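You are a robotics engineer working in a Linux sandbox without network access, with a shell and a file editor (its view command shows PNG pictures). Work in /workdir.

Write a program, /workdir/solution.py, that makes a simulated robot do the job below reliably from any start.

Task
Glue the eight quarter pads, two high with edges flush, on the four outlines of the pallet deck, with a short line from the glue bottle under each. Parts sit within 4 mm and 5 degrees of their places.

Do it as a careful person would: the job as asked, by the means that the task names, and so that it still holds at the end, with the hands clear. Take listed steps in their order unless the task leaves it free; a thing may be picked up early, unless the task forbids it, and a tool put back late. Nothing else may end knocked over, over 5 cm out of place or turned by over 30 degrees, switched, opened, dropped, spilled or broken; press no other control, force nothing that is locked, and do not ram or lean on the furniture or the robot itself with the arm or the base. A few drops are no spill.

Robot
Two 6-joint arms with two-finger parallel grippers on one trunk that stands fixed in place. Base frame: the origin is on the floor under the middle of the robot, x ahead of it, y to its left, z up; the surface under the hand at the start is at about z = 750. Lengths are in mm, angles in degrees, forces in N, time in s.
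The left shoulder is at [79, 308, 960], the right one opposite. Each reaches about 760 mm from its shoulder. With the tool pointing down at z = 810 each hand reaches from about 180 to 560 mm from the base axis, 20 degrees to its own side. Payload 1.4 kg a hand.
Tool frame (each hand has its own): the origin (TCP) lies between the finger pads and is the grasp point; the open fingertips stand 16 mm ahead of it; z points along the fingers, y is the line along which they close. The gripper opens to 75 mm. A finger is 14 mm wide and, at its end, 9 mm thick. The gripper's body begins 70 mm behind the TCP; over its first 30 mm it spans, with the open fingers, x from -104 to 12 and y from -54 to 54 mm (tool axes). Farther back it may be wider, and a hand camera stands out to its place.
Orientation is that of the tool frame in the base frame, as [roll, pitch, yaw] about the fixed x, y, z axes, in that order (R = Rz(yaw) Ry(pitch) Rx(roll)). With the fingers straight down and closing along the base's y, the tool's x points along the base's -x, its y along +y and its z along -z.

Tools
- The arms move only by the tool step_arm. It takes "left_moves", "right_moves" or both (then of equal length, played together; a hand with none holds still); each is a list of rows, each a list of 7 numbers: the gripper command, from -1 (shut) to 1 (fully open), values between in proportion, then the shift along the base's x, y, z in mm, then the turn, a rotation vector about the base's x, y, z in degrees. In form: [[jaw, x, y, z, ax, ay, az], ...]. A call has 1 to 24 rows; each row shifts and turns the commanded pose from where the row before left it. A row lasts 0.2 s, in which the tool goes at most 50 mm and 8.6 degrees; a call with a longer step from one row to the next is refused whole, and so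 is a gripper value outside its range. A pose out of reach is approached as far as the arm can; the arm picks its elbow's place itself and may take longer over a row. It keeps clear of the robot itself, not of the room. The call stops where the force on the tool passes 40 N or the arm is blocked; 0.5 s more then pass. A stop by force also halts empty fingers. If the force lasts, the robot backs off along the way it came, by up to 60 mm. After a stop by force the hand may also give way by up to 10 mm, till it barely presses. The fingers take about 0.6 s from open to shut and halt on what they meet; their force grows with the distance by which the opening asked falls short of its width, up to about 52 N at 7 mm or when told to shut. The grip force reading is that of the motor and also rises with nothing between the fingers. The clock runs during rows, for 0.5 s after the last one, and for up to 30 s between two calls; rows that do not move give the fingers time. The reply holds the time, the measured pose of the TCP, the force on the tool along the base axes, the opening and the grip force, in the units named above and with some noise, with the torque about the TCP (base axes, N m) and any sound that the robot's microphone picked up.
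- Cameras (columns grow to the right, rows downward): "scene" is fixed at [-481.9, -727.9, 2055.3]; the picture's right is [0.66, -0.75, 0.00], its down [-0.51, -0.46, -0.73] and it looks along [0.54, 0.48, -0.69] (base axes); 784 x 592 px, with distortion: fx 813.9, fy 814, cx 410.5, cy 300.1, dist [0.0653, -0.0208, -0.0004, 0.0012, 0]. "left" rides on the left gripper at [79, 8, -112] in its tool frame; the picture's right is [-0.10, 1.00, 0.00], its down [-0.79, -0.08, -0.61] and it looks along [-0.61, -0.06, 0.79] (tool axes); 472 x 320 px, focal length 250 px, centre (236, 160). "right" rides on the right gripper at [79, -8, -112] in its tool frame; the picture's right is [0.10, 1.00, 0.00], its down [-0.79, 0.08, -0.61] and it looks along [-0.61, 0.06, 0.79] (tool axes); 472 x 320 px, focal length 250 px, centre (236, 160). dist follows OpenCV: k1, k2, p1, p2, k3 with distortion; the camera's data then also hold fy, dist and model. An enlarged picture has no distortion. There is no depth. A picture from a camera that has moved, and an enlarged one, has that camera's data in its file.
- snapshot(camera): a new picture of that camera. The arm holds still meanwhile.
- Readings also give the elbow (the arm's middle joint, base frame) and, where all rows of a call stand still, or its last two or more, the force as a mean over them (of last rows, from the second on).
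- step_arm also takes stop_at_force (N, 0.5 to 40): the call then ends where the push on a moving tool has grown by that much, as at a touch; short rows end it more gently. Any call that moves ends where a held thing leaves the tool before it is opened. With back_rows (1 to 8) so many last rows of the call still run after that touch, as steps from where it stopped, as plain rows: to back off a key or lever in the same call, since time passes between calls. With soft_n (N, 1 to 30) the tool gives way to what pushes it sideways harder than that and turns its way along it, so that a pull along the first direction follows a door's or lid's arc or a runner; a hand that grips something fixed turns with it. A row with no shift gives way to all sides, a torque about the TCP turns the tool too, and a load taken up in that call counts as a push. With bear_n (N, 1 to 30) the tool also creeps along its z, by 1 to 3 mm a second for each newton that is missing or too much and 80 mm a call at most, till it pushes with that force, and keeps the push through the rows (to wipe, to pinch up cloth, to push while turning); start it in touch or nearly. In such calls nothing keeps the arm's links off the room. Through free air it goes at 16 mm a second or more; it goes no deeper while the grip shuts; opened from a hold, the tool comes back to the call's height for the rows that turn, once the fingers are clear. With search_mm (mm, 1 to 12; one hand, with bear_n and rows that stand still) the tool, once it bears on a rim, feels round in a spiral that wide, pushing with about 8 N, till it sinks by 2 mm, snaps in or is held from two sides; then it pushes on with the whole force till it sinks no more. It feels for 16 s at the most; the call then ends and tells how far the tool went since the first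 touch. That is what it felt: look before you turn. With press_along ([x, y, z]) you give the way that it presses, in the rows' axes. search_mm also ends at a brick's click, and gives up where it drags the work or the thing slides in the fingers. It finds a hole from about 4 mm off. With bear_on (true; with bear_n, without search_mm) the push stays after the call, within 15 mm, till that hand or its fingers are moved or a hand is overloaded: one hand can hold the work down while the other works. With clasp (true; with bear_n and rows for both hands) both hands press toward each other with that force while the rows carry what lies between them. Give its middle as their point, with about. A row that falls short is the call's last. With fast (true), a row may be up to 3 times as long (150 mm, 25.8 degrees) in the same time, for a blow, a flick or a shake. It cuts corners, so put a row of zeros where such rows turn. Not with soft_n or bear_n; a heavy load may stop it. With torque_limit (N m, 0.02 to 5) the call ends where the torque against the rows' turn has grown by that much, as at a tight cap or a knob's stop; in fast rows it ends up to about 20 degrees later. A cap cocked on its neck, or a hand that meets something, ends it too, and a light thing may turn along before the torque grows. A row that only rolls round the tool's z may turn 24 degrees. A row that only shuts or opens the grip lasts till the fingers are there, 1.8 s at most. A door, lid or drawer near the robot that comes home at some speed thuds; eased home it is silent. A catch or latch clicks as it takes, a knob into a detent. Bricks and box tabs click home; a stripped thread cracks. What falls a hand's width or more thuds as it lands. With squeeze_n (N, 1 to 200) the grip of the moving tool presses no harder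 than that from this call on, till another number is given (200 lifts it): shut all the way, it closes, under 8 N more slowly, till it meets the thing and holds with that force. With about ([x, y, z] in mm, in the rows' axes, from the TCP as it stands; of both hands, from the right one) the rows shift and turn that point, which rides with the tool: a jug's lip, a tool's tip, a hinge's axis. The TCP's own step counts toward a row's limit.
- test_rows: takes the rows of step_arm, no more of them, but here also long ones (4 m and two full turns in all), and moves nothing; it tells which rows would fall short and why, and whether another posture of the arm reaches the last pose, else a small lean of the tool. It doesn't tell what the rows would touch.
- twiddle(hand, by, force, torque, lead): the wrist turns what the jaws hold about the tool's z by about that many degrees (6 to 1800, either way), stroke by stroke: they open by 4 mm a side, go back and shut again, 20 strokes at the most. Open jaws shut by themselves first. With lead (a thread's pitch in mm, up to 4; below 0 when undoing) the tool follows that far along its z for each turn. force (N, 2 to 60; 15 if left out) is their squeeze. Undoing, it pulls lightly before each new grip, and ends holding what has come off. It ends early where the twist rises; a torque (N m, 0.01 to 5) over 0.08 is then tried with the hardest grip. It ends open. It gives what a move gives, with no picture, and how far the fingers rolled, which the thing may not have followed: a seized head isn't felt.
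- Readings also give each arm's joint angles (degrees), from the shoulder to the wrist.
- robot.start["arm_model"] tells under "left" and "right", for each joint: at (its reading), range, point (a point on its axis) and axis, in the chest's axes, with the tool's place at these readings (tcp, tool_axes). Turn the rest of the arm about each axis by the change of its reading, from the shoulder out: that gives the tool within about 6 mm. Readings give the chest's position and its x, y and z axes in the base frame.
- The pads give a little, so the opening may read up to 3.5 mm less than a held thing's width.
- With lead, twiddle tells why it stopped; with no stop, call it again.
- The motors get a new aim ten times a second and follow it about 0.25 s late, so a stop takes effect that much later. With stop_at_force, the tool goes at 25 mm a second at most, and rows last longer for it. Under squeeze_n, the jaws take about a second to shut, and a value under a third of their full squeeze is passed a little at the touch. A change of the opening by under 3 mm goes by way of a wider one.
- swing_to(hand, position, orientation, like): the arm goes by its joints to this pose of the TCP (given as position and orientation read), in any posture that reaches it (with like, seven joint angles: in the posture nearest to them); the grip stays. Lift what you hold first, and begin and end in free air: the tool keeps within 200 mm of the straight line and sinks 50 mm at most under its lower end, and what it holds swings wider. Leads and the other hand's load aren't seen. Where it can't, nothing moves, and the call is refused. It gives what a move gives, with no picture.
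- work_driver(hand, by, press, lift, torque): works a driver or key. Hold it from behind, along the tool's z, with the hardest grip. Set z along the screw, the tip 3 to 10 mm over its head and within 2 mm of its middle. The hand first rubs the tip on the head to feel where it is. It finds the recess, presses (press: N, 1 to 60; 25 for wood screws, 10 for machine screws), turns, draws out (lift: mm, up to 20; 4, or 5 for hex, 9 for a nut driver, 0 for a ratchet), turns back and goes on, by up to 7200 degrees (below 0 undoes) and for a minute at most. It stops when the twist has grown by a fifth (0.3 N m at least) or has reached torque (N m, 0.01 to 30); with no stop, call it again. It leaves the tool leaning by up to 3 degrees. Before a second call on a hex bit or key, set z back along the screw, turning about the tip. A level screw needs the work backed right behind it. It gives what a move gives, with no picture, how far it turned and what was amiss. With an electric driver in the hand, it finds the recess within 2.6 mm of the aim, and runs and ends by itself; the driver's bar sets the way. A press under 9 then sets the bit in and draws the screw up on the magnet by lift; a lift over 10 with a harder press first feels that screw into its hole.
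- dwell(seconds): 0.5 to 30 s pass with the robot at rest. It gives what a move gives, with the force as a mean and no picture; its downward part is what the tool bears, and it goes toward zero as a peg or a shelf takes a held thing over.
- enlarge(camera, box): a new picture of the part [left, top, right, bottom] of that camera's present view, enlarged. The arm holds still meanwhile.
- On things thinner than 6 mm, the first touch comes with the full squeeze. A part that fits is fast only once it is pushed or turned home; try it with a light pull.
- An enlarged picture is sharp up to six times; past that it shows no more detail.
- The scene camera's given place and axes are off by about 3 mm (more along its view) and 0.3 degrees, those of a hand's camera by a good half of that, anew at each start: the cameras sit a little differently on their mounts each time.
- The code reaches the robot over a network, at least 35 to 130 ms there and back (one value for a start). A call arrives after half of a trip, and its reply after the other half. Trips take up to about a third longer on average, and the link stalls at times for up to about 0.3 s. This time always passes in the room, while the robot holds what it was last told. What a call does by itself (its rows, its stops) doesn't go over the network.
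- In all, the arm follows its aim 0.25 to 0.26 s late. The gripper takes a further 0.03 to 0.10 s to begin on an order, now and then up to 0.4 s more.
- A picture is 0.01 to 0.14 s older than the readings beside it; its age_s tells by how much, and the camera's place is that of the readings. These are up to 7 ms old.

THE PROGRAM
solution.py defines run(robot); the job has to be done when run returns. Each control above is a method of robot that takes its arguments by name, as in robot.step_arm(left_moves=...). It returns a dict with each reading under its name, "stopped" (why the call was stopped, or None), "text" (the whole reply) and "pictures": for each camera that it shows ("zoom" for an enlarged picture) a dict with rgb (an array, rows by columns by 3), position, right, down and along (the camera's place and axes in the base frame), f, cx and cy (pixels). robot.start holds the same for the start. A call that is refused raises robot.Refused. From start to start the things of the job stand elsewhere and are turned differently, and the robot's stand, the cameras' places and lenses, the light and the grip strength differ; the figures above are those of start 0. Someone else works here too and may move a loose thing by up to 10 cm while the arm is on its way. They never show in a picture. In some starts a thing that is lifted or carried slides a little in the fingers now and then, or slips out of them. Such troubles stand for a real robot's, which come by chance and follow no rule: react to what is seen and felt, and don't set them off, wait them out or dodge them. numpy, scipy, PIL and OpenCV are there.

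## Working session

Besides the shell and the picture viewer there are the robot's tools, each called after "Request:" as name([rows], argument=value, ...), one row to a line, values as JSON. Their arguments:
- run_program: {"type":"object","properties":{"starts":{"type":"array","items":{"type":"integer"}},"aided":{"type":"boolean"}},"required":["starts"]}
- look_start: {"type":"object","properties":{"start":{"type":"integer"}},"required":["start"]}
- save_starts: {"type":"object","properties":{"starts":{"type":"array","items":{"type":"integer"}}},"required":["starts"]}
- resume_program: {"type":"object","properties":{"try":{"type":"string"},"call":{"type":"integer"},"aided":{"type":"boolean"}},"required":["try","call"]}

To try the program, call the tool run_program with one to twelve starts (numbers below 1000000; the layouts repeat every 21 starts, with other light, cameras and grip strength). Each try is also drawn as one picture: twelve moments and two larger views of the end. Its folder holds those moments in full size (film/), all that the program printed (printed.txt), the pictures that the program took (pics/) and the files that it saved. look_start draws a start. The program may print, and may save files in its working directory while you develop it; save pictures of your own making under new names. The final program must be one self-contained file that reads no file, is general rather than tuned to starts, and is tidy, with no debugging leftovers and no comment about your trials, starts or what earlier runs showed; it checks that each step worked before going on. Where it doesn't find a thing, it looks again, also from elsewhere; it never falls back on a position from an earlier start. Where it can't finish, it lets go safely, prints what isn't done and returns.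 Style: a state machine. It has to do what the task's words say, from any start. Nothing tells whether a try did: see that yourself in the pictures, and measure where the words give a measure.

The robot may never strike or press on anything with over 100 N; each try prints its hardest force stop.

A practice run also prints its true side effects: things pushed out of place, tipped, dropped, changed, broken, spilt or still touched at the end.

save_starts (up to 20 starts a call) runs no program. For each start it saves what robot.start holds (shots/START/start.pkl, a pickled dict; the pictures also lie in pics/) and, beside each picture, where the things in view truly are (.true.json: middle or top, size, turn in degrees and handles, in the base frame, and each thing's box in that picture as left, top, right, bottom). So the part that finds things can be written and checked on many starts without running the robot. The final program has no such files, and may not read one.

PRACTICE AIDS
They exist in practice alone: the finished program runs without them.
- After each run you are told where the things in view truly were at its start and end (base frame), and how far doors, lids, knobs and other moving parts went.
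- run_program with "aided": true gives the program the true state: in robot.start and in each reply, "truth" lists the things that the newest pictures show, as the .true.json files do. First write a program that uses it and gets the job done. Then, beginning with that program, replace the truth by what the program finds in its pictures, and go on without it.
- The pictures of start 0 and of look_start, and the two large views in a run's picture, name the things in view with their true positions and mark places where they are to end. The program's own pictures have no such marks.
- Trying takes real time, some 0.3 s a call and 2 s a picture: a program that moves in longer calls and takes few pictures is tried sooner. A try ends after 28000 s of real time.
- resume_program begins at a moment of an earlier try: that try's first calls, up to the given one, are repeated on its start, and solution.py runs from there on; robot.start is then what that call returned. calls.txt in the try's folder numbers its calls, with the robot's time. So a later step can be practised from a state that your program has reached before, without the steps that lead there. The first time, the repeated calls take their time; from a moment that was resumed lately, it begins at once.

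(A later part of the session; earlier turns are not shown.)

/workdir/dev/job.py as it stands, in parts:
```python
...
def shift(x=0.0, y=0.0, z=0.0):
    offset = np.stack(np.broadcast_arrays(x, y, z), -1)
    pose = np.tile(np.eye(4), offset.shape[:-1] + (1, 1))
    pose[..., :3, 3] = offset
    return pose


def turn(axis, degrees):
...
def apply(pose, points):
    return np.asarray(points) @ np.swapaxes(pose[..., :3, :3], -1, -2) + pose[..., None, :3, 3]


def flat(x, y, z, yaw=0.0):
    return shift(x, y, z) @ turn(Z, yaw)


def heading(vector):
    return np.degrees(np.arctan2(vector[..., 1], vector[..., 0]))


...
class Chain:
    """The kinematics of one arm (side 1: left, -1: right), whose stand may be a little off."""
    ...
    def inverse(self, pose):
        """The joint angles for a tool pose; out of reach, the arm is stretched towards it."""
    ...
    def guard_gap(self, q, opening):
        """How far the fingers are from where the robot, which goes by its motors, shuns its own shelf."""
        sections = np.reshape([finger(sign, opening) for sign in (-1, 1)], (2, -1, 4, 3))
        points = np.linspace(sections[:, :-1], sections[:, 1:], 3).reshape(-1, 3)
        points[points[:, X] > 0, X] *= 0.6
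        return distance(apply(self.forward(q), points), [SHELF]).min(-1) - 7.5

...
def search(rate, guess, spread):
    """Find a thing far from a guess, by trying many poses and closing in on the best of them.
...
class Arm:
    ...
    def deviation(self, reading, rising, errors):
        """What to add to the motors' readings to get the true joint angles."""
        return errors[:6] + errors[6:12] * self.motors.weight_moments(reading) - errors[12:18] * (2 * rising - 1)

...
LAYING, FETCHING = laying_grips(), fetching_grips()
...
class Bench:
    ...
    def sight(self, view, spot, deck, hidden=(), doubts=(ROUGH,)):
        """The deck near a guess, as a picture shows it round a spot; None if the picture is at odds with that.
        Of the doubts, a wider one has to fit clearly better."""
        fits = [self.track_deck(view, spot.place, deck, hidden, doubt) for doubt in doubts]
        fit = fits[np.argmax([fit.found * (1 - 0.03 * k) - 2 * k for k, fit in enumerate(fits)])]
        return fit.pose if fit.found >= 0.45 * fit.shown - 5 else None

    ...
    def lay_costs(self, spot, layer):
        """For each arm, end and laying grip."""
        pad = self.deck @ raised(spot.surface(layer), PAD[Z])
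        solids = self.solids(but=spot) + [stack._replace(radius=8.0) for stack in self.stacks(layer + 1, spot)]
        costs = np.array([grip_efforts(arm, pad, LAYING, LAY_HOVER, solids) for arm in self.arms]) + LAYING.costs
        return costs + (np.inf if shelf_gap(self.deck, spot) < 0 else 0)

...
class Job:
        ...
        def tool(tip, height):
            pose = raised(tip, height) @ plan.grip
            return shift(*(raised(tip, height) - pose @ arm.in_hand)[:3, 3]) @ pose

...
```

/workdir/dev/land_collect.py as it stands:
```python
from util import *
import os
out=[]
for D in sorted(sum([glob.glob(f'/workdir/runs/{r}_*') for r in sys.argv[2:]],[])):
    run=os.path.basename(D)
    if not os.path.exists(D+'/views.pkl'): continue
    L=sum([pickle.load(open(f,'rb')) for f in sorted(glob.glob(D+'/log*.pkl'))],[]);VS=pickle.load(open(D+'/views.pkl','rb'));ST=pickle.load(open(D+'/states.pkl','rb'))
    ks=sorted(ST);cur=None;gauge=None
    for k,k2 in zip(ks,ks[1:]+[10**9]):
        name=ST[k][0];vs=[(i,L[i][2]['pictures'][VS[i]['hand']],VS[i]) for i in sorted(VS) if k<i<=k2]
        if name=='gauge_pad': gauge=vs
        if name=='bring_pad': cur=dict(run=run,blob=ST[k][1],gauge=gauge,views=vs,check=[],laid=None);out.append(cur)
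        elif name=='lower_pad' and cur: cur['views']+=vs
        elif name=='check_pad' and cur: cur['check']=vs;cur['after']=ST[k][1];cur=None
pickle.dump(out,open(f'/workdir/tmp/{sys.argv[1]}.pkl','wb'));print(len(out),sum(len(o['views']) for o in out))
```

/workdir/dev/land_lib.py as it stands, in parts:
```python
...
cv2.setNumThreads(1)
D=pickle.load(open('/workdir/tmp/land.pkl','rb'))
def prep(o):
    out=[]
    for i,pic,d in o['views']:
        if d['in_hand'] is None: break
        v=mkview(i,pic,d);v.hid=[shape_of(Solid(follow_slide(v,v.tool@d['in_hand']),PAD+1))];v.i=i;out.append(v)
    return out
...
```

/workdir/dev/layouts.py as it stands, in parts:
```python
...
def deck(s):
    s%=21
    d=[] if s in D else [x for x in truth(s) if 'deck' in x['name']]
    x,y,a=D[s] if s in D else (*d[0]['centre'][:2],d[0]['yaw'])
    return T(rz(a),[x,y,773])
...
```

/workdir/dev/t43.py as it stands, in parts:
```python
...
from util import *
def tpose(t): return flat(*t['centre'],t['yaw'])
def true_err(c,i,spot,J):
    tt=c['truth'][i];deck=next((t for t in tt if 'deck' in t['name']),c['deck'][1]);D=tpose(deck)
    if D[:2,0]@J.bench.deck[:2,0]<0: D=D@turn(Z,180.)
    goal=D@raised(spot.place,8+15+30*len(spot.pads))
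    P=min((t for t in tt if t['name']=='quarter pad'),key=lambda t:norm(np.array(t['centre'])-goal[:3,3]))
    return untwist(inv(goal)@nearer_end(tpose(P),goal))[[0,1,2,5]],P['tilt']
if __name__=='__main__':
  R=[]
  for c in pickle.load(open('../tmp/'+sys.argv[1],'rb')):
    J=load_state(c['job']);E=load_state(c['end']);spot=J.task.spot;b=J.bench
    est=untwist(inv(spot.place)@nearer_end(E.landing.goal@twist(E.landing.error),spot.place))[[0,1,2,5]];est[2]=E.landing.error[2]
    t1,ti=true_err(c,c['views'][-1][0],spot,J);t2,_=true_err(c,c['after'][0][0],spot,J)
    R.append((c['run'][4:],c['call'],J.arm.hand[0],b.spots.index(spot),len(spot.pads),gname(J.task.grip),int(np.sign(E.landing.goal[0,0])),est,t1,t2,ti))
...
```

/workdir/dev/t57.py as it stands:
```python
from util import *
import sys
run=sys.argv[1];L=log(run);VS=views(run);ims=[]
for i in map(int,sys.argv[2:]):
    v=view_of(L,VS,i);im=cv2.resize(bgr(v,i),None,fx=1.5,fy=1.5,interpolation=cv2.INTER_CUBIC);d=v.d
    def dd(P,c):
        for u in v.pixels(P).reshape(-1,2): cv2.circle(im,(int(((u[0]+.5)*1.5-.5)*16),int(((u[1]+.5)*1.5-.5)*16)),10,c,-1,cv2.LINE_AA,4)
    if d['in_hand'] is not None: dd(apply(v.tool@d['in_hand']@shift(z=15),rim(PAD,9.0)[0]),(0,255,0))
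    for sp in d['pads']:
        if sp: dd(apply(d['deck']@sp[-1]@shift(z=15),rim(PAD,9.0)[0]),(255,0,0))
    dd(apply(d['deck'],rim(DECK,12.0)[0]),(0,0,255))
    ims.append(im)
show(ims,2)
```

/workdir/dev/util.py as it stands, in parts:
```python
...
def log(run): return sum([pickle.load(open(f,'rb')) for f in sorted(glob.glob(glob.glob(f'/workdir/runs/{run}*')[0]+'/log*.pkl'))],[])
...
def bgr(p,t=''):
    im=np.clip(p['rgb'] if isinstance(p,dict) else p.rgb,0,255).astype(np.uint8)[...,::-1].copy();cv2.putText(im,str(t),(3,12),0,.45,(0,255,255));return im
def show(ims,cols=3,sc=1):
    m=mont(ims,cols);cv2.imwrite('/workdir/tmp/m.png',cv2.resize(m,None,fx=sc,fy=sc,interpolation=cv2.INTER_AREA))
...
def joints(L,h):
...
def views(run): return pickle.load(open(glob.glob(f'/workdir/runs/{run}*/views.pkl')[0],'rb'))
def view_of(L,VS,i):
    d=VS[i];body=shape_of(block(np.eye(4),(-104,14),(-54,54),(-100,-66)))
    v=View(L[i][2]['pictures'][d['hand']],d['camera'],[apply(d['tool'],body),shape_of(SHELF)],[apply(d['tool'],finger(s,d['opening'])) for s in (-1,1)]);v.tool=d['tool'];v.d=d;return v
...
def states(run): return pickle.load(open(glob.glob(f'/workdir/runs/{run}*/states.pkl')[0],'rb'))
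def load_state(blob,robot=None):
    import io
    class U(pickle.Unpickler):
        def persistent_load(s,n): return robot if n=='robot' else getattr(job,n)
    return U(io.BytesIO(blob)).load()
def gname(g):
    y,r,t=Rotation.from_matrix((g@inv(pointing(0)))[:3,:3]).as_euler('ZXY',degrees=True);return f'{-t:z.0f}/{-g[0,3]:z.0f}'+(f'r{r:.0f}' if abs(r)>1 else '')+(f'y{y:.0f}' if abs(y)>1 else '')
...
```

Request:
run_program(starts=[1008,1010,1011,1012,1015,1017,1018,1019,1025,1026], aided=true)

```text
start 1008: the program ran to its end; ended at 974 s after 551 calls; force stops 0; side effects: none; picture: runs/053_start1008/film.png
truly, at the start (base frame, mm): quarter pad middle [353.0, -152.0, 765.0], turned 53.0 degrees; quarter pad middle [382.0, 396.0, 765.0], turned -126.0 degrees; quarter pad middle [452.0, -242.0, 765.0], turned 92.0 degrees; quarter pad middle [637.0, 153.0, 765.0], turned 180.0 degrees; quarter pad middle [550.0, -166.0, 765.0], turned -70.0 degrees; quarter pad middle [515.0, 412.0, 765.0], turned 123.0 degrees; quarter pad middle [694.0, -111.0, 765.0], turned 11.0 degrees; quarter pad middle [634.0, 294.0, 765.0], turned 85.0 degrees; short wall middle [364.0, 655.0, 808.0], turned -90.0 degrees; corner protector middle [495.0, -452.0, 830.0], turned 10.0 degrees; short wall middle [397.0, 655.0, 808.0], turned -90.0 degrees; white divider middle [430.0, 655.0, 800.0], turned -90.0 degrees; long wall middle [463.0, 655.0, 808.0], turned -90.0 degrees; long wall middle [496.0, 655.0, 808.0], turned -90.0 degrees; pallet deck middle [465.0, 120.0, 765.0], turned -90.0 degrees
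truly, at the end (base frame, mm): quarter pad middle [528.0, 209.0, 819.0], turned 90.0 degrees; quarter pad middle [527.0, 209.0, 789.0], turned -90.0 degrees; quarter pad middle [403.0, 34.0, 788.0], turned -90.0 degrees; quarter pad middle [526.0, 32.0, 788.0], turned 90.0 degrees; quarter pad middle [527.0, 34.0, 819.0], turned 90.0 degrees; quarter pad middle [403.0, 209.0, 789.0], turned 90.0 degrees; quarter pad middle [403.0, 33.0, 819.0], turned 90.0 degrees; quarter pad middle [404.0, 208.0, 820.0], turned -90.0 degrees; corner protector middle [495.0, -452.0, 830.0], turned 10.0 degrees
take_bottle: the bottle doesn't sit right in the fingers
All eight pads are glued on.
cpu 81 time 974

start 1010: the program ran to its end; ended at 759 s after 434 calls; force stops 0; side effects: none; picture: runs/053_start1010/film.png
truly, at the start (base frame, mm): quarter pad middle [310.0, -187.0, 765.0], turned 136.0 degrees; quarter pad middle [307.0, 505.0, 765.0], turned 40.0 degrees; quarter pad middle [423.0, -108.0, 765.0], turned -85.0 degrees; quarter pad middle [425.0, 451.0, 765.0], turned -105.0 degrees; quarter pad middle [502.0, -101.0, 765.0], turned -88.0 degrees; quarter pad middle [607.0, 195.0, 765.0], turned -67.0 degrees; quarter pad middle [614.0, -50.0, 765.0], turned -172.0 degrees; quarter pad middle [601.0, 424.0, 765.0], turned 33.0 degrees; short wall middle [314.0, 705.0, 808.0], turned -90.0 degrees; short wall middle [347.0, 705.0, 808.0], turned -90.0 degrees; corner protector middle [445.0, -402.0, 830.0], turned 10.0 degrees; white divider middle [380.0, 705.0, 800.0], turned -90.0 degrees; long wall middle [413.0, 705.0, 808.0], turned -90.0 degrees; long wall middle [446.0, 705.0, 808.0], turned -90.0 degrees; pallet deck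 middle [415.0, 170.0, 765.0], turned -90.0 degrees; corner post middle [545.0, 640.0, 821.0], turned 180.0 degrees
truly, at the end (base frame, mm): quarter pad middle [353.0, 84.0, 819.0], turned -90.0 degrees; quarter pad middle [352.0, 260.0, 819.0], turned -90.0 degrees; quarter pad middle [476.0, 259.0, 789.0], turned -90.0 degrees; quarter pad middle [354.0, 259.0, 789.0], turned 90.0 degrees; quarter pad middle [353.0, 84.0, 789.0], turned -90.0 degrees; quarter pad middle [477.0, 259.0, 820.0], turned -90.0 degrees; quarter pad middle [476.0, 83.0, 789.0], turned -90.0 degrees; quarter pad middle [477.0, 82.0, 819.0], turned -90.0 degrees; short wall middle [314.0, 705.0, 808.0], turned -90.0 degrees; corner protector middle [445.0, -402.0, 830.0], turned 10.0 degrees; short wall middle [347.0, 705.0, 808.0], turned -90.0 degrees; white divider middle [380.0, 705.0, 800.0], turned -90.0 degrees; long wall middle [413.0, 705.0, 808.0], turned -90.0 degrees; long wall middle [446.0, 705.0, 808.0], turned -90.0 degrees; skew-cut single-ply offcut middle [572.0, -592.0, 925.0], turned 51.0 degrees; corner post middle [545.0, 640.0, 821.0], turned 180.0 degrees
All eight pads are glued on.
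cpu 62 time 759

start 1011: the program ran to its end; ended at 999 s after 543 calls; force stops 0; side effects: none; picture: runs/053_start1011/film.png
truly, at the start (base frame, mm): quarter pad middle [351.0, -212.0, 765.0], turned -87.0 degrees; quarter pad middle [382.0, 452.0, 765.0], turned 118.0 degrees; quarter pad middle [442.0, -180.0, 765.0], turned 107.0 degrees; quarter pad middle [662.0, 191.0, 765.0], turned 65.0 degrees; quarter pad middle [541.0, -122.0, 765.0], turned -88.0 degrees; quarter pad middle [507.0, 480.0, 765.0], turned 81.0 degrees; quarter pad middle [704.0, -144.0, 765.0], turned 78.0 degrees; quarter pad middle [667.0, 486.0, 765.0], turned 31.0 degrees; short wall middle [364.0, 655.0, 808.0], turned -90.0 degrees; short wall middle [397.0, 655.0, 808.0], turned -90.0 degrees; white divider middle [430.0, 655.0, 800.0], turned -90.0 degrees; long wall middle [463.0, 655.0, 808.0], turned -90.0 degrees; long wall middle [496.0, 655.0, 808.0], turned -90.0 degrees; corner post middle [595.0, 590.0, 821.0], turned 180.0 degrees; corner protector middle [495.0, -452.0, 830.0], turned 10.0 degrees; pallet deck middle [465.0, 120.0, 765.0], turned -90.0 degrees
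truly, at the end (base frame, mm): quarter pad middle [404.0, 33.0, 819.0], turned -89.0 degrees; quarter pad middle [405.0, 209.0, 788.0], turned 90.0 degrees; quarter pad middle [404.0, 32.0, 789.0], turned 90.0 degrees; quarter pad middle [405.0, 208.0, 818.0], turned -90.0 degrees; quarter pad middle [526.0, 33.0, 788.0], turned -90.0 degrees; quarter pad middle [528.0, 33.0, 819.0], turned -90.0 degrees; quarter pad middle [530.0, 209.0, 818.0], turned -89.0 degrees; quarter pad middle [528.0, 209.0, 788.0], turned -90.0 degrees; short wall middle [364.0, 655.0, 808.0], turned -90.0 degrees; short wall middle [397.0, 655.0, 808.0], turned -90.0 degrees; corner protector middle [495.0, -452.0, 830.0], turned 10.0 degrees; white divider middle [430.0, 655.0, 800.0], turned -90.0 degrees; long wall middle [463.0, 655.0, 808.0], turned -90.0 degrees; long wall middle [496.0, 655.0, 808.0], turned -90.0 degrees
All eight pads are glued on.
cpu 100 time 999

start 1012: the program ran to its end; ended at 798 s after 463 calls; force stops 0; side effects: none; picture: runs/053_start1012/film.png
truly, at the start (base frame, mm): quarter pad middle [646.0, 306.0, 765.0], turned 137.0 degrees; quarter pad middle [23.0, 619.0, 765.0], turned -43.0 degrees; quarter pad middle [547.0, 155.0, 765.0], turned -82.0 degrees; quarter pad middle [88.0, 496.0, 765.0], turned -90.0 degrees; quarter pad middle [434.0, 128.0, 765.0], turned -52.0 degrees; quarter pad middle [215.0, 758.0, 765.0], turned 5.0 degrees; quarter pad middle [640.0, 438.0, 765.0], turned -29.0 degrees; quarter pad middle [478.0, 603.0, 765.0], turned 97.0 degrees; pallet deck middle [315.0, 414.0, 765.0], turned -45.0 degrees; corner post middle [74.0, 837.0, 821.0], turned -135.0 degrees; long wall middle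 [-65.0, 791.0, 808.0], turned -45.0 degrees; long wall middle [-42.0, 814.0, 808.0], turned -45.0 degrees; short wall middle [-112.0, 744.0, 808.0], turned -45.0 degrees; white divider middle [-88.0, 767.0, 800.0], turned -45.0 degrees; foam-tipped glue bottle middle [506.0, 477.0, 839.0], turned -45.0 degrees; short wall middle [-135.0, 721.0, 808.0], turned -45.0 degrees
truly, at the end (base frame, mm): quarter pad middle [422.0, 396.0, 819.0], turned 135.0 degrees; quarter pad middle [421.0, 395.0, 788.0], turned 135.0 degrees; quarter pad middle [335.0, 308.0, 788.0], turned 135.0 degrees; quarter pad middle [211.0, 433.0, 789.0], turned 135.0 degrees; quarter pad middle [297.0, 520.0, 788.0], turned 135.0 degrees; quarter pad middle [297.0, 520.0, 819.0], turned 135.0 degrees; quarter pad middle [333.0, 307.0, 819.0], turned -45.0 degrees; quarter pad middle [213.0, 436.0, 819.0], turned 135.0 degrees; pallet deck middle [315.0, 414.0, 765.0], turned -45.0 degrees; foam-tipped glue bottle middle [504.0, 476.0, 839.0], turned -43.0 degrees; corner post middle [74.0, 837.0, 821.0], turned -135.0 degrees; long wall middle [-65.0, 791.0, 808.0], turned -45.0 degrees; long wall middle [-42.0, 814.0, 808.0], turned -45.0 degrees; short wall middle [-112.0, 744.0, 808.0], turned -45.0 degrees; white divider middle [-88.0, 767.0, 800.0], turned -45.0 degrees; short wall middle [-135.0, 721.0, 808.0], turned -45.0 degrees
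All eight pads are glued on.
Not right: 1 of the pads seem to sit more than 4 mm off.
cpu 59 time 798

start 1015: the program ran to its end; ended at 766 s after 439 calls; force stops 0; side effects: none; picture: runs/053_start1015/film.png
truly, at the start (base frame, mm): quarter pad middle [422.0, 112.0, 765.0], turned 148.0 degrees; quarter pad middle [48.0, 481.0, 765.0], turned 149.0 degrees; quarter pad middle [593.0, 127.0, 765.0], turned -141.0 degrees; quarter pad middle [104.0, 554.0, 765.0], turned -39.0 degrees; quarter pad middle [553.0, 241.0, 765.0], turned -36.0 degrees; quarter pad middle [260.0, 598.0, 765.0], turned 7.0 degrees; quarter pad middle [560.0, 526.0, 765.0], turned -37.0 degrees; quarter pad middle [385.0, 554.0, 765.0], turned -138.0 degrees; corner post middle [74.0, 766.0, 821.0], turned -135.0 degrees; long wall middle [-42.0, 743.0, 808.0], turned -45.0 degrees; long wall middle [-65.0, 720.0, 808.0], turned -45.0 degrees; pallet deck middle [315.0, 343.0, 765.0], turned -45.0 degrees; corner post middle [31.0, 810.0, 821.0], turned 135.0 degrees; white divider middle [-88.0, 697.0, 800.0], turned -45.0 degrees; short wall middle [-112.0, 673.0, 808.0], turned -45.0 degrees; short wall middle [-135.0, 650.0, 808.0], turned -45.0 degrees
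truly, at the end (base frame, mm): quarter pad middle [351.0, 255.0, 792.0], turned 130.0 degrees; quarter pad middle [329.0, 466.0, 830.0], turned -50.0 degrees; quarter pad middle [236.0, 389.0, 791.0], turned -50.0 degrees; quarter pad middle [349.0, 253.0, 823.0], turned 130.0 degrees; quarter pad middle [443.0, 332.0, 831.0], turned -50.0 degrees; quarter pad middle [331.0, 469.0, 800.0], turned -50.0 degrees; quarter pad middle [234.0, 388.0, 821.0], turned -50.0 degrees; quarter pad middle [444.0, 333.0, 800.0], turned 130.0 degrees; pallet deck middle [342.0, 362.0, 773.0], turned -50.0 degrees; corner post middle [74.0, 766.0, 821.0], turned -135.0 degrees; foam-tipped glue bottle middle [505.0, 406.0, 839.0], turned -44.0 degrees; leaflet middle [409.0, 780.0, 883.0], turned -47.0 degrees; long wall middle [-42.0, 743.0, 808.0], turned -45.0 degrees; long wall middle [-65.0, 720.0, 808.0], turned -45.0 degrees; corner post middle [31.0, 810.0, 821.0], turned 135.0 degrees; white divider middle [-88.0, 697.0, 800.0], turned -45.0 degrees
All eight pads are glued on.
cpu 48 time 766

start 1017: the program ran to its end; ended at 785 s after 440 calls; force stops 0; side effects: none; picture: runs/053_start1017/film.png
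truly, at the start (base frame, mm): quarter pad middle [374.0, 134.0, 765.0], turned 170.0 degrees; quarter pad middle [39.0, 506.0, 765.0], turned -167.0 degrees; quarter pad middle [493.0, 167.0, 765.0], turned -32.0 degrees; quarter pad middle [93.0, 613.0, 765.0], turned -58.0 degrees; quarter pad middle [528.0, 245.0, 765.0], turned -45.0 degrees; quarter pad middle [316.0, 593.0, 765.0], turned -61.0 degrees; quarter pad middle [564.0, 532.0, 765.0], turned 23.0 degrees; quarter pad middle [156.0, 717.0, 765.0], turned -41.0 degrees; corner post middle [39.0, 802.0, 821.0], turned -135.0 degrees; long wall middle [-100.0, 755.0, 808.0], turned -45.0 degrees; long wall middle [-77.0, 779.0, 808.0], turned -45.0 degrees; short wall middle [-147.0, 709.0, 808.0], turned -45.0 degrees; white divider middle [-124.0, 732.0, 800.0], turned -45.0 degrees; short wall middle [-170.0, 685.0, 808.0], turned -45.0 degrees; pallet deck middle [279.0, 378.0, 765.0], turned -45.0 degrees; leaflet middle [359.0, 812.0, 883.0], turned -36.0 degrees
truly, at the end (base frame, mm): quarter pad middle [305.0, 504.0, 831.0], turned -51.0 degrees; quarter pad middle [321.0, 290.0, 792.0], turned 129.0 degrees; quarter pad middle [205.0, 425.0, 822.0], turned -51.0 degrees; quarter pad middle [305.0, 505.0, 801.0], turned -51.0 degrees; quarter pad middle [415.0, 367.0, 801.0], turned -51.0 degrees; quarter pad middle [319.0, 288.0, 823.0], turned 129.0 degrees; quarter pad middle [208.0, 428.0, 791.0], turned -50.0 degrees; quarter pad middle [414.0, 366.0, 831.0], turned 129.0 degrees; pallet deck middle [314.0, 398.0, 773.0], turned -51.0 degrees; foam-tipped glue bottle middle [468.0, 442.0, 839.0], turned -44.0 degrees; leaflet middle [359.0, 812.0, 883.0], turned -36.0 degrees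; corner post middle [39.0, 802.0, 821.0], turned -135.0 degrees; long wall middle [-77.0, 779.0, 808.0], turned -45.0 degrees; long wall middle [-100.0, 755.0, 808.0], turned -45.0 degrees; corner post middle [-4.0, 845.0, 821.0], turned 135.0 degrees; white divider middle [-124.0, 732.0, 800.0], turned -45.0 degrees
All eight pads are glued on.
cpu 47 time 784

start 1018: the program ran to its end; ended at 1357 s after 808 calls; force stops 0; side effects: none; picture: runs/053_start1018/film.png
truly, at the start (base frame, mm): quarter pad middle [394.0, -283.0, 765.0], turned -179.0 degrees; quarter pad middle [382.0, 416.0, 765.0], turned 89.0 degrees; quarter pad middle [482.0, -171.0, 765.0], turned -178.0 degrees; quarter pad middle [475.0, 370.0, 765.0], turned -101.0 degrees; quarter pad middle [552.0, -271.0, 765.0], turned 1.0 degrees; quarter pad middle [656.0, 320.0, 765.0], turned -102.0 degrees; quarter pad middle [648.0, -140.0, 765.0], turned 175.0 degrees; quarter pad middle [673.0, 116.0, 765.0], turned -145.0 degrees; short wall middle [364.0, 605.0, 808.0], turned -90.0 degrees; short wall middle [397.0, 605.0, 808.0], turned -90.0 degrees; white divider middle [430.0, 605.0, 800.0], turned -90.0 degrees; long wall middle [463.0, 605.0, 808.0], turned -90.0 degrees; long wall middle [496.0, 605.0, 808.0], turned -90.0 degrees; corner post middle [595.0, 540.0, 821.0], turned 180.0 degrees; corner protector middle [495.0, -502.0, 830.0], turned 10.0 degrees; corner post middle [595.0, 600.0, 821.0], turned 90.0 degrees
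truly, at the end (base frame, mm): quarter pad middle [405.0, -19.0, 788.0], turned -90.0 degrees; quarter pad middle [528.0, 157.0, 788.0], turned -90.0 degrees; quarter pad middle [404.0, -19.0, 818.0], turned -90.0 degrees; quarter pad middle [404.0, 157.0, 819.0], turned 90.0 degrees; quarter pad middle [404.0, 159.0, 789.0], turned 90.0 degrees; quarter pad middle [527.0, -21.0, 820.0], turned 90.0 degrees; quarter pad middle [528.0, -19.0, 789.0], turned -90.0 degrees; quarter pad middle [528.0, 157.0, 819.0], turned -90.0 degrees; short wall middle [364.0, 605.0, 808.0], turned -90.0 degrees; short wall middle [397.0, 605.0, 808.0], turned -90.0 degrees; white divider middle [430.0, 605.0, 800.0], turned -90.0 degrees; long wall middle [463.0, 605.0, 808.0], turned -90.0 degrees; corner protector middle [495.0, -502.0, 830.0], turned 10.0 degrees; long wall middle [496.0, 605.0, 808.0], turned -90.0 degrees
take_bottle: the bottle doesn't sit right in the fingers
take_bottle: the bottle doesn't sit right in the fingers
take_bottle: the bottle doesn't sit right in the fingers
take_bottle: the bottle doesn't sit right in the fingers
take_bottle: the bottle doesn't sit right in the fingers
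take_bottle: the bottle doesn't sit right in the fingers
All eight pads are glued on.
cpu 116 time 1357

start 1019: the program ran to its end; ended at 859 s after 483 calls; force stops 0; side effects: none; picture: runs/053_start1019/film.png
truly, at the start (base frame, mm): quarter pad middle [319.0, -272.0, 765.0], turned -99.0 degrees; quarter pad middle [329.0, 371.0, 765.0], turned 99.0 degrees; quarter pad middle [422.0, -178.0, 765.0], turned -89.0 degrees; quarter pad middle [420.0, 310.0, 765.0], turned -84.0 degrees; quarter pad middle [524.0, -165.0, 765.0], turned -93.0 degrees; quarter pad middle [603.0, 236.0, 765.0], turned -66.0 degrees; quarter pad middle [687.0, -168.0, 765.0], turned -95.0 degrees; quarter pad middle [572.0, 372.0, 765.0], turned -59.0 degrees; short wall middle [314.0, 605.0, 808.0], turned -90.0 degrees; short wall middle [347.0, 605.0, 808.0], turned -90.0 degrees; white divider middle [380.0, 605.0, 800.0], turned -90.0 degrees; long wall middle [413.0, 605.0, 808.0], turned -90.0 degrees; corner protector middle [445.0, -502.0, 830.0], turned 10.0 degrees; long wall middle [446.0, 605.0, 808.0], turned -90.0 degrees; corner post middle [545.0, 540.0, 821.0], turned 180.0 degrees; corner post middle [545.0, 600.0, 821.0], turned 90.0 degrees
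truly, at the end (base frame, mm): quarter pad middle [355.0, -17.0, 818.0], turned -90.0 degrees; quarter pad middle [477.0, 159.0, 789.0], turned -90.0 degrees; quarter pad middle [355.0, -19.0, 788.0], turned -90.0 degrees; quarter pad middle [354.0, 159.0, 789.0], turned 90.0 degrees; quarter pad middle [478.0, -17.0, 788.0], turned -89.0 degrees; quarter pad middle [478.0, 159.0, 819.0], turned -90.0 degrees; quarter pad middle [478.0, -17.0, 819.0], turned -90.0 degrees; quarter pad middle [355.0, 159.0, 819.0], turned 90.0 degrees; short wall middle [314.0, 605.0, 808.0], turned -90.0 degrees; short wall middle [347.0, 605.0, 808.0], turned -90.0 degrees; white divider middle [380.0, 605.0, 800.0], turned -90.0 degrees; corner protector middle [445.0, -502.0, 830.0], turned 10.0 degrees; long wall middle [413.0, 605.0, 808.0], turned -90.0 degrees; long wall middle [446.0, 605.0, 808.0], turned -90.0 degrees; corner post middle [545.0, 540.0, 821.0], turned 180.0 degrees; corner post middle [545.0, 600.0, 821.0], turned 90.0 degrees
take_bottle: the bottle doesn't sit right in the fingers
take_bottle: the bottle doesn't sit right in the fingers
All eight pads are glued on.
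cpu 73 time 859

start 1025: the program ran to its end; ended at 1228 s after 705 calls; force stops 0; side effects: none; picture: runs/053_start1025/film.png
truly, at the start (base frame, mm): quarter pad middle [481.0, -167.0, 765.0], turned 11.0 degrees; quarter pad middle [351.0, 396.0, 765.0], turned 174.0 degrees; quarter pad middle [729.0, 87.0, 765.0], turned 25.0 degrees; quarter pad middle [362.0, 524.0, 765.0], turned -128.0 degrees; quarter pad middle [342.0, -93.0, 765.0], turned 26.0 degrees; quarter pad middle [587.0, 322.0, 765.0], turned -74.0 degrees; quarter pad middle [595.0, -189.0, 765.0], turned 88.0 degrees; quarter pad middle [530.0, 495.0, 765.0], turned -170.0 degrees; short wall middle [314.0, 705.0, 808.0], turned -90.0 degrees; short wall middle [347.0, 705.0, 808.0], turned -90.0 degrees; white divider middle [380.0, 705.0, 800.0], turned -90.0 degrees; corner protector middle [445.0, -402.0, 830.0], turned 10.0 degrees; long wall middle [413.0, 705.0, 808.0], turned -90.0 degrees; long wall middle [446.0, 705.0, 808.0], turned -90.0 degrees; foam-tipped glue bottle middle [595.0, 80.0, 839.0], turned -90.0 degrees; pallet deck middle [415.0, 170.0, 765.0], turned -90.0 degrees
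truly, at the end (base frame, mm): quarter pad middle [354.0, 83.0, 789.0], turned 90.0 degrees; quarter pad middle [353.0, 259.0, 789.0], turned 90.0 degrees; quarter pad middle [476.0, 80.0, 819.0], turned -90.0 degrees; quarter pad middle [477.0, 83.0, 789.0], turned 90.0 degrees; quarter pad middle [476.0, 259.0, 819.0], turned -90.0 degrees; quarter pad middle [354.0, 259.0, 819.0], turned -90.0 degrees; quarter pad middle [352.0, 84.0, 820.0], turned -90.0 degrees; quarter pad middle [478.0, 259.0, 788.0], turned 90.0 degrees; short wall middle [314.0, 705.0, 808.0], turned -90.0 degrees; short wall middle [347.0, 705.0, 808.0], turned -90.0 degrees; corner protector middle [445.0, -402.0, 830.0], turned 10.0 degrees; white divider middle [380.0, 705.0, 800.0], turned -90.0 degrees; long wall middle [413.0, 705.0, 808.0], turned -90.0 degrees; long wall middle [446.0, 705.0, 808.0], turned -90.0 degrees; skew-cut single-ply offcut middle [572.0, -592.0, 925.0], turned 51.0 degrees; corner post middle [545.0, 640.0, 821.0], turned 180.0 degrees
take_bottle: the bottle doesn't sit right in the fingers
pick: the fingers don't get down
All eight pads are glued on.
cpu 109 time 1228

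start 1026: the program ran to its end; ended at 906 s after 505 calls; force stops 0; side effects: none; picture: runs/053_start1026/film.png
truly, at the start (base frame, mm): quarter pad middle [312.0, -137.0, 765.0], turned -106.0 degrees; quarter pad middle [321.0, 442.0, 765.0], turned -88.0 degrees; quarter pad middle [426.0, -181.0, 765.0], turned -88.0 degrees; quarter pad middle [410.0, 347.0, 765.0], turned -80.0 degrees; quarter pad middle [504.0, -161.0, 765.0], turned -85.0 degrees; quarter pad middle [654.0, 143.0, 765.0], turned 121.0 degrees; quarter pad middle [724.0, -8.0, 765.0], turned -96.0 degrees; quarter pad middle [524.0, 458.0, 765.0], turned 9.0 degrees; short wall middle [314.0, 655.0, 808.0], turned -90.0 degrees; short wall middle [347.0, 655.0, 808.0], turned -90.0 degrees; white divider middle [380.0, 655.0, 800.0], turned -90.0 degrees; long wall middle [413.0, 655.0, 808.0], turned -90.0 degrees; long wall middle [446.0, 655.0, 808.0], turned -90.0 degrees; corner protector middle [445.0, -452.0, 830.0], turned 10.0 degrees; corner post middle [545.0, 590.0, 821.0], turned 180.0 degrees; corner post middle [545.0, 650.0, 821.0], turned 90.0 degrees
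truly, at the end (base frame, mm): quarter pad middle [355.0, 34.0, 788.0], turned -90.0 degrees; quarter pad middle [354.0, 209.0, 819.0], turned 90.0 degrees; quarter pad middle [354.0, 34.0, 818.0], turned -90.0 degrees; quarter pad middle [354.0, 210.0, 789.0], turned 90.0 degrees; quarter pad middle [479.0, 34.0, 788.0], turned -90.0 degrees; quarter pad middle [477.0, 209.0, 818.0], turned -90.0 degrees; quarter pad middle [479.0, 34.0, 819.0], turned -90.0 degrees; quarter pad middle [478.0, 209.0, 788.0], turned -90.0 degrees; short wall middle [314.0, 655.0, 808.0], turned -90.0 degrees; short wall middle [347.0, 655.0, 808.0], turned -90.0 degrees; corner protector middle [445.0, -452.0, 830.0], turned 10.0 degrees; white divider middle [380.0, 655.0, 800.0], turned -90.0 degrees; long wall middle [413.0, 655.0, 808.0], turned -90.0 degrees; long wall middle [446.0, 655.0, 808.0], turned -90.0 degrees; skew-cut single-ply offcut middle [572.0, -642.0, 925.0], turned 51.0 degrees
All eight pads are glued on.
cpu 73 time 906
```

```bash
cd /workdir; n=$(grep -n "laid" runs/053_start1012/trace.txt | awk -F'[][]' '{split($2,a," "); if (a[1]^2+a[2]^2>9) print $1}' | cut -d: -f1); sed -n "$((n-22)),$((n+3))p" runs/053_start1012/trace.txt | cut -c1-150; grep -h -B1 "sit right" runs/053_*/trace.txt runs/052_*/trace.txt | grep hand | cut -c1-120
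```

```text
 662.9 #365   short 3.0 1.0 row 1: the arm would meet the robot's body
 664.5 #367   short 3.0 1.0 row 1: the arm would meet the robot's body
 667.2 #370   short 3.0 1.0 row 1: the arm would meet the robot's body
 668.8 #372   short 3.0 1.0 row 1: the arm would meet the robot's body
 669.6 #374   sight [-0.4 -0.2  0.1 -0.   0.  -0. ] 94 109 err [-0.38 -5.3   6.69 -1.96  0.31  0.17]
 670.8 #375   short 3.0 1.0 row 1: the arm would meet the robot's body
 672.4 #377   short 3.0 1.0 row 1: the arm would meet the robot's body
 674.0 #379   short 3.0 1.0 row 1: the arm would meet the robot's body
 675.7 #381   short 3.0 1.0 row 1: the arm would meet the robot's body
 677.3 #383   short 3.0 1.0 row 1: the arm would meet the robot's body
 678.9 #385   short 3.0 1.0 row 1: the arm would meet the robot's body
 680.5 #387   short 3.0 1.0 row 1: the arm would meet the robot's body
 682.1 #389   short 3.0 1.0 row 1: the arm would meet the robot's body
 683.8 #391   short 5.0 1.0 row 1: the arm would meet the robot's body
 684.6 #392   short 5.0 1.0 row 1: the arm would meet the robot's body
 686.2 #394   short 5.0 1.0 row 1: the arm would meet the robot's body
 687.0 #395   short 5.0 1.0 row 1: the arm would meet the robot's body
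 688.7 #397   short 5.0 1.0 row 1: the arm would meet the robot's body
 689.5 #398   short 5.0 1.0 row 1: the arm would meet the robot's body
 690.3 #400   sight [-0.8  0.2  0.1 -0.   0.  -0.1] 88 106 err [-0.3  -4.85  6.54 -1.93  0.04  0.14]
 690.3 #400 == fix_pad left
 694.0 #402   short 3.0 1.0 row 1: the arm would meet the robot's body
 704.4 #406 laid 2 [ 0.3   4.85 45.    0.    0.    0.14]
 704.4 #406 == check_pad left
 704.4 #407   sight [-1.9 -0.1  0.3 -0.2  0.2  0. ] 101 104 err 
 704.4 #407 == pick left [625. 461.] t35 b12 r0 y-0 -> 3 49
 706.9 #392   hand [32.39  0.39 24.38 -0.35 -0.48  0.28] 40.7 (47, 49)
 150.5 #61   hand None 40.6 (18, 18)
 183.7 #81   hand [26.55  0.26 10.78 -0.42  1.26  0.12] 40.4 (42, 43)
 505.2 #283   hand None 40.7 (19, 25)
 540.2 #304   hand None 40.6 (18, 18)
 571.9 #322   hand [29.87  0.76 14.56 -0.51  0.37  0.75] 40.5 (43, 45)
 603.7 #340   hand None 40.6 (18, 19)
 141.7 #61   hand [28.87 -1.03 21.03 -0.42  1.36  0.26] 40.8 (46, 48)
 534.8 #292   hand None 40.6 (20, 22)
 549.4 #305   hand None 40.4 (20, 24)
 553.7 #301   hand [35.49 -0.77 19.19  0.34  0.71 -0.23] 40.4 (47, 49)
```

```bash
cd /workdir; awk '$1>618 && $1<664' runs/053_start1012/trace.txt | cut -c1-150 | uniq -c -f2; grep -c "robot's body" runs/04[123]_*/trace.txt runs/05[23]_*/trace.txt | grep -v ":0"; cd dev; python t57.py 053_start1012 400; cp ../tmp/m.png ../tmp/m1.png; python - <<'EOF'
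from util import *
L=log('053_start1018');VS=views('053_start1018');ims=[]
for i in (61,283,304):
    v=view_of(L,VS,i);im=bgr(v,i);im[(v.free==0)]//=2;im[...,2][v.free==0]+=60;ims.append(im)
ims.append(cv2.resize(cv2.imread('/workdir/tmp/m1.png')[:480,:708],(472,320)))
show(ims,2,1.3)
EOF
```

```text
      1  622.7 #341   sight [-0.6  0.2 -0.3  0.  -0.  -0.1] 89 89 err [ 0.44  0.39  0.43 -0.12  0.03 -0.17]
      1  622.7 #341 == fix_pad left
      1  636.4 #346 laid 1 [ 0.44  0.39 45.    0.    0.   -0.17]
      1  636.4 #346 == check_pad left
      1  636.4 #347   sight [ 0.1  0.7 -0.   0.1 -0.  -0.3] 72 72 err 
      1  636.4 #347 == pick left [436. 602.] t20 b24 r0 y-0 -> 2 41
      1  649.7 #354 == gauge_pad left
      1  649.7 #355   hand [-1.65 -0.07 -2.97  0.15 -0.11  0.96] 52.3 (82, 92)
      1  649.7 #355 == bring_pad left
      1  654.4 #357   sight [-1.2  0.6  0.2 -0.   0.   0. ] 109 121 err [-0.38 -0.98 44.49  0.18 -0.01 -0.14]
      1  657.0 #359   sight [-0.8  0.1  0.1 -0.   0.   0. ] 97 111 err [-1.45 -7.16  8.16 -2.47  0.64 -0.13]
      1  658.4 #360 == lower_pad left
      1  661.3 #363   short 4.0 1.0 row 1: the arm would meet the robot's body
      1  662.9 #365   short 3.0 1.0 row 1: the arm would meet the robot's body
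runs/041_start72/trace.txt:1
runs/053_start1012/trace.txt:20
```

View /workdir/tmp/m.png

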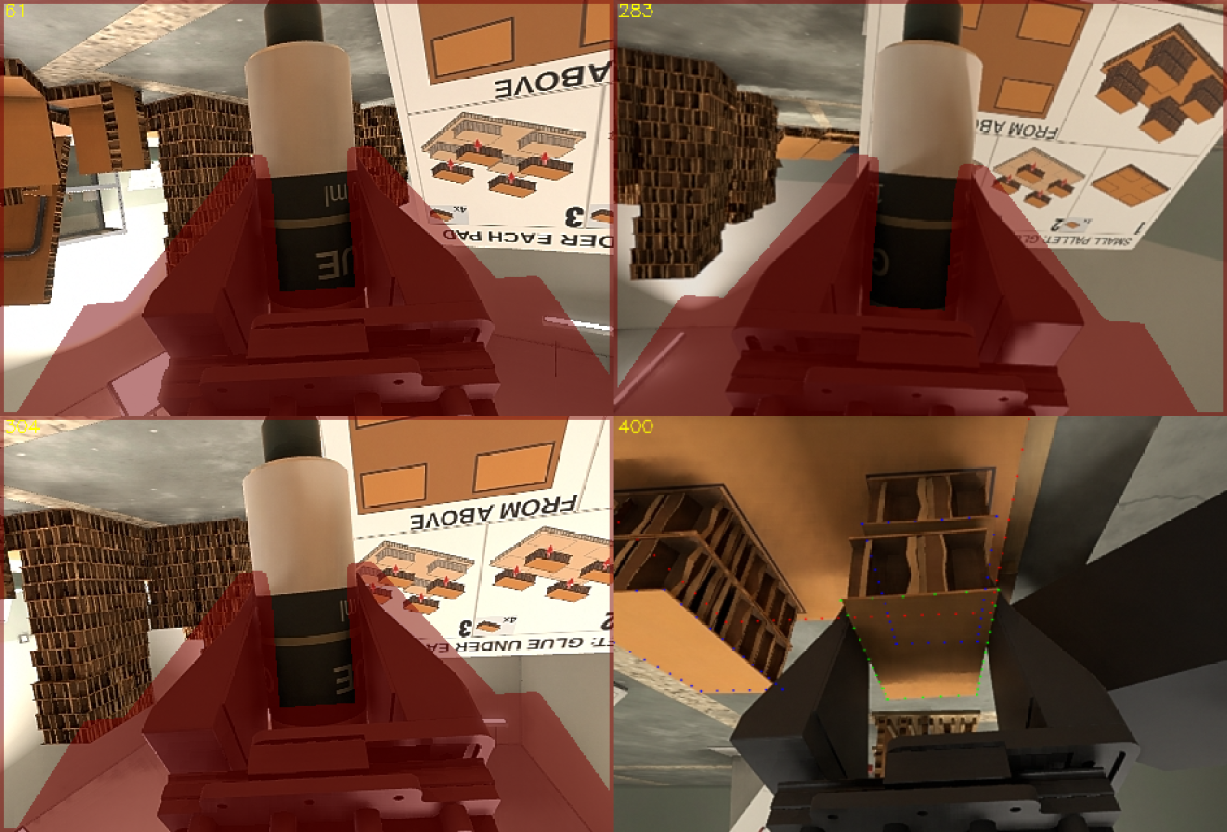

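```bash
cd /workdir/dev; cat > t62.py <<'EOF'
from util import *
c=Chain(1)
for run in ('053_start1012','052_start109','041_start67','042_start88'):
    try: L=log(run)
    except Exception as e: print(run,'none');continue
    ST=states(run);out=[]
    for i,A,q,r in joints(L,'left'):
        name=ST[max(k for k in ST if k<i)][0]
        g=c.guard_gap(A,56).min();gr=c.guard_gap(q[None],56)[0]
        if gr<14 and name in('bring_pad','lower_pad','fix_pad'): out.append(f'{i}:{g:.0f}/{gr:.0f}'+('B' if 'body' in r['text'] else ''))
    print(run,' '.join(out))
    for k in ST:
        if ST[k][0]=='bring_pad':
            J=load_state(ST[k][1])
            if J.bench.spots.index(J.task.spot)==2:
                a=J.arm;t=J.bench.deck@J.task.goal@J.task.grip;q=a.chain.inverse(t[None]);print('   plan',k,gname(J.task.grip),a.motors.guard_gap(q-a.errors[:6],56).round(1),'zeros',a.errors[:6].round(1),'dev',a.deviation(q[0],np.ones(6),a.errors).round(1))
                if len(J.task.spot.pads): 
                    lc=J.bench.lay_costs(J.task.spot,1)[0];print('     ',[(gname(LAYING.poses[g]),e,round(lc[e,g])) for e,g in sorted(zip(*np.nonzero(np.isfinite(lc))),key=lambda x:lc[x])[:9]])
L=log('053_start1012');print(L[363][2]['text'][:420])
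EOF
python t62.py | sed 's/np.int64//g'
```

```text
053_start1012 358:6/9 360:8/9 361:5/7 362:3/7 363:1/7B 364:1/7 365:-1/7B 366:-1/7 367:-3/7B 368:-3/7 369:-5/7 370:-7/7B 371:-7/7 372:-9/7B 373:-9/7 375:-10/7B 376:-10/7 377:-11/7B 378:-11/7 379:-11/7B 380:-11/7 381:-12/7B 382:-12/7 383:-13/7B 384:-13/7 385:-14/7B 386:-14/7 387:-14/7B 388:-14/7 389:-15/7B 390:-15/7 391:-17/7B 392:-18/7B 393:-18/7 394:-20/7B 395:-22/7B 396:-22/7 397:-26/7B 398:-29/7B 399:-29/7 402:-30/7B 403:-30/7 405:-30/7
   plan 156 -10/-20 [19.] zeros [ 0.   0.8  0.4 -0.2 -0.3  4.3] dev [-0.1  0.9  0.4 -0.3 -0.3  4.3]
   plan 355 20/24 [4.5] zeros [ 0.   0.8  0.4 -0.2 -0.3  4.3] dev [-0.1  0.9  0.4 -0.3 -0.3  4.3]
      [('-10/0', (0), 11), ('-20/0', (0), 18), ('0/0', (0), 19), ('0/-20', (0), 28), ('-10/-20', (0), 31), ('20/24', (1), 33), ('10/-20', (0), 35), ('28/24', (1), 42), ('-20/-20', (0), 49)]
052_start109 378:6/7 380:7/12 382:12/12 383:13/12 384:8/10 385:9/9 387:9/9 388:10/9 389:10/9 390:10/9 391:5/6 394:5/7 396:5/6 397:11/10
   plan 160 -10/-20 [18.9] zeros [ 0.   0.9  0.   0.  -0.3  4.6] dev [-0.1  0.9  0.  -0.1 -0.3  4.6]
   plan 377 -10/0 [8.7] zeros [ 0.   0.9  0.   0.  -0.3  4.6] dev [-0.1  0.9  0.  -0.1 -0.3  4.6]
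      [('-10/0', (0), 10), ('0/0', (0), 15), ('-20/0', (0), 16), ('0/-20', (0), 27), ('-10/12', (0), 29), ('-10/-20', (0), 31), ('20/24', (1), 33), ('10/-20', (0), 34), ('28/24', (1), 41)]
041_start67 none
042_start88 407:7/10 409:11/10 410:8/8 411:7/8 413:2/5 414:-0/6 417:-2/5 419:-2/5
   plan 156 -10/-20 [19.4] zeros [ 0.   0.9  0.3 -0.2 -0.2  4.6] dev [-0.1  1.   0.3 -0.3 -0.3  4.6]
   plan 404 20/24 [4.9] zeros [ 0.   0.9  0.3 -0.2 -0.2  4.6] dev [-0.1  0.9  0.3 -0.2 -0.3  4.6]
      [('-10/0', (0), 10), ('0/0', (0), 17), ('-20/0', (0), 17), ('0/-20', (0), 27), ('-10/12', (0), 30), ('-10/-20', (0), 31), ('20/24', (1), 32), ('10/-20', (0), 34), ('28/24', (1), 41)]
time_s: 661.3
left_position: [225.9, 415.9, 829.6]
left_orientation: [-179.3, 20.7, -47.7]
left_force: [-1.2, -0.2, 0.4]
left_moment: [-0.03, -0.04, 0.01]
left_gripper_width: 52.3
left_grip_force: 26.8
left_joint angles: [-29.9, -3.3, 0.0, 143.2, 43.9, 110.4, 103.0]
left_elbow: [63.9, 301.5, 1223.0]
left hand out of reach, approached as far as the arm can: row 1 (row 1: the arm would meet the robot's body; short by 4
```

```bash
cd /workdir/dev; python - <<'EOF'
s=open('land_collect.py').read()
s=s.replace("cur['after']=ST[k][1];cur=None","cur['after']=ST[k][1];cur['truth']=[L[i][2].get('truth') for i,_,_ in cur['views']+vs];cur['later']=[x[2].get('truth') for x in L[k2:] if x[0]=='snapshot'][:12];cur=None")
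open('land_collect.py','w').write(s)
s=open('land_lib.py').read()
s=s.replace("open('/workdir/tmp/land.pkl','rb')","open('/workdir/tmp/%s.pkl'%os.environ.get('SET','land'),'rb')")
s+='''
def tpose(t):
    return flat(*t['centre'],t['yaw'])
def true_errors(o):
    "the laid pad's true offset from its place, in the frame of the goal"
    J=load_state(o['blob']);b=J.bench;T=[t if isinstance(t,list) else t['things'] for t in o['truth']+o['later'] if t]
    n=len(o['views']);goal=b.deck@J.task.goal
    decks=[t for x in T[n-1:]+T[:n][::-1] for t in x if t['name']=='pallet deck'];d=decks[0]
    deck=flat(*d['centre'],d['yaw'] if abs((d['yaw']-heading(b.deck[:3,0])+180)%360-180)<90 else d['yaw']+180)
    slope=np.degrees(np.arcsin(b.deck[2,1]));deck=deck@turn(X,slope if slope>2 else 0)@shift(z=7.5)
    pads=[np.array(t['centre']) for x in T[n:] for t in x if t['name']=='quarter pad'];p=min(pads,key=lambda p:norm(p-goal[:3,3]))
    return apply(inv(deck@J.task.goal),[p])[0]
'''
open('land_lib.py','w').write(s)
EOF
python land_collect.py land53 053; cat > t63.py <<'EOF'
from land_lib import *
rows=[]
for k,o in enumerate(D):
    if 'after' not in o: continue
    J=load_state(o['blob']);A=load_state(o['after']);s=J.bench.spots.index(J.task.spot)
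    tr=open(f"/workdir/runs/{o['run']}/trace.txt").read();i=o['views'][-1][0]
    e=np.array(re.search(rf'#{i}   sight.*err \[(.*)\]',tr)[1].split(),float);t=true_errors(o)
    v=prep(o)[-1];pad=v.tool@v.d['in_hand'];ray=apply(inv(pad),[v.eye])[0]-[-50,0,-15]
    rows.append([k,len(J.task.spot.pads),*(e[:3]-t),e[2],ray[0]/ray[2],t[0],t[1],t[2],e[3],e[4]]);o['g']=gname(J.task.grip)
R=np.array(rows);pickle.dump(R,open('/workdir/tmp/R63.pkl','wb'))
for lay in (0,1): r=R[R[:,1]==lay];print('layer',lay,'meas-true mean',r[:,2:5].mean(0),'sd',r[:,2:5].std(0),'true sd',r[:,7:10].std(0),'ztrue',r[:,9].mean())
for r in R[np.argsort(-np.hypot(R[:,2],R[:,3]))[:14]]: o=D[int(r[0])];print(int(r[0]),o['run'][9:],o['g'],int(r[1]),'d',r[2:5].round(1),'ez %.1f slope %.2f'%(r[5],r[6]),'true',r[7:9].round(1),'rot',r[10:].round(1))
print('corr dx vs dz*slope',np.corrcoef(R[:,2],R[:,4]*R[:,6])[0,1],'dx vs dz',np.corrcoef(R[:,2],R[:,4])[0,1],'dx vs pitch',np.corrcoef(R[:,2],R[:,11])[0,1],'dy vs roll',np.corrcoef(R[:,3],R[:,10])[0,1])
EOF
SET=land53 python t63.py
```

```text
80 344
layer 0 meas-true mean [-0.02  0.13 -0.93] sd [0.67 0.9  0.63] true sd [0.87 1.06 0.53] ztrue 0.925487655535747
layer 1 meas-true mean [-0.24 -0.13 -0.88] sd [1.03 0.69 1.32] true sd [1.1  1.2  0.65] ztrue 1.3093285427816284
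69 1025 35/-20 1 d [-3.9  0.7 -0.4] ez 1.1 slope -0.75 true [ 4.  -1.5] rot [ 0.3 -1. ]
52 1018 0/0 1 d [-2.8 -1.8 -0.5] ez 1.0 slope -0.20 true [2.  0.5] rot [-0.4  0.3]
57 1019 20/0 0 d [ 1.4 -2.5 -0.1] ez 0.4 slope -0.67 true [-1.   1.5] rot [0.  0.2]
8 1010 20/12 0 d [-0.9  2.3 -0.6] ez 0.9 slope -0.80 true [ 1.  -2.5] rot [ 0.3 -0.5]
50 1018 35/0 0 d [-1.6  1.6 -0.7] ez 0.8 slope -1.27 true [ 2.  -1.5] rot [ 0.  -0.9]
53 1018 35/12 1 d [-2.  -0.2 -0.2] ez 2.3 slope -1.18 true [ 3.  -0.5] rot [ 0.9 -1.1]
12 1010 35/0 1 d [-1.9 -0.1 -0.5] ez 2.0 slope -1.21 true [1.  0.5] rot [0.4 0.2]
47 1017 10/-20 1 d [ 1.4  1.1 -2.9] ez -1.6 slope -0.19 true [-1.6 -2.4] rot [-0.3  0. ]
49 1018 35/12 0 d [-0.9  1.6 -0.4] ez 1.1 slope -1.43 true [ 1.  -2.5] rot [-0.5  0.5]
13 1010 28/0 1 d [-1.3  1.1 -0.6] ez 0.9 slope -0.95 true [ 1.  -0.5] rot [0.2 0.5]
7 1008 35/0 1 d [1.5 0.6 2.3] ez 1.8 slope -1.22 true [-2.  -0.5] rot [0.3 0.2]
20 1011 20/12 1 d [-0.4 -1.5  0.6] ez 1.1 slope -0.74 true [1.  2.5] rot [ 0.4 -0. ]
59 1019 0/0 0 d [ 1.3 -0.7 -0.2] ez 0.3 slope -0.23 true [-2.  -0.5] rot [-0.1  0.5]
56 1019 0/0 0 d [ 0.7  1.2 -1.6] ez -0.1 slope -0.23 true [ 0.  -1.5] rot [-0.2 -0.3]
corr dx vs dz*slope -0.16256525043461653 dx vs dz -0.011050146945140662 dx vs pitch 0.28285329764622585 dy vs roll 0.16480786119394217
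```

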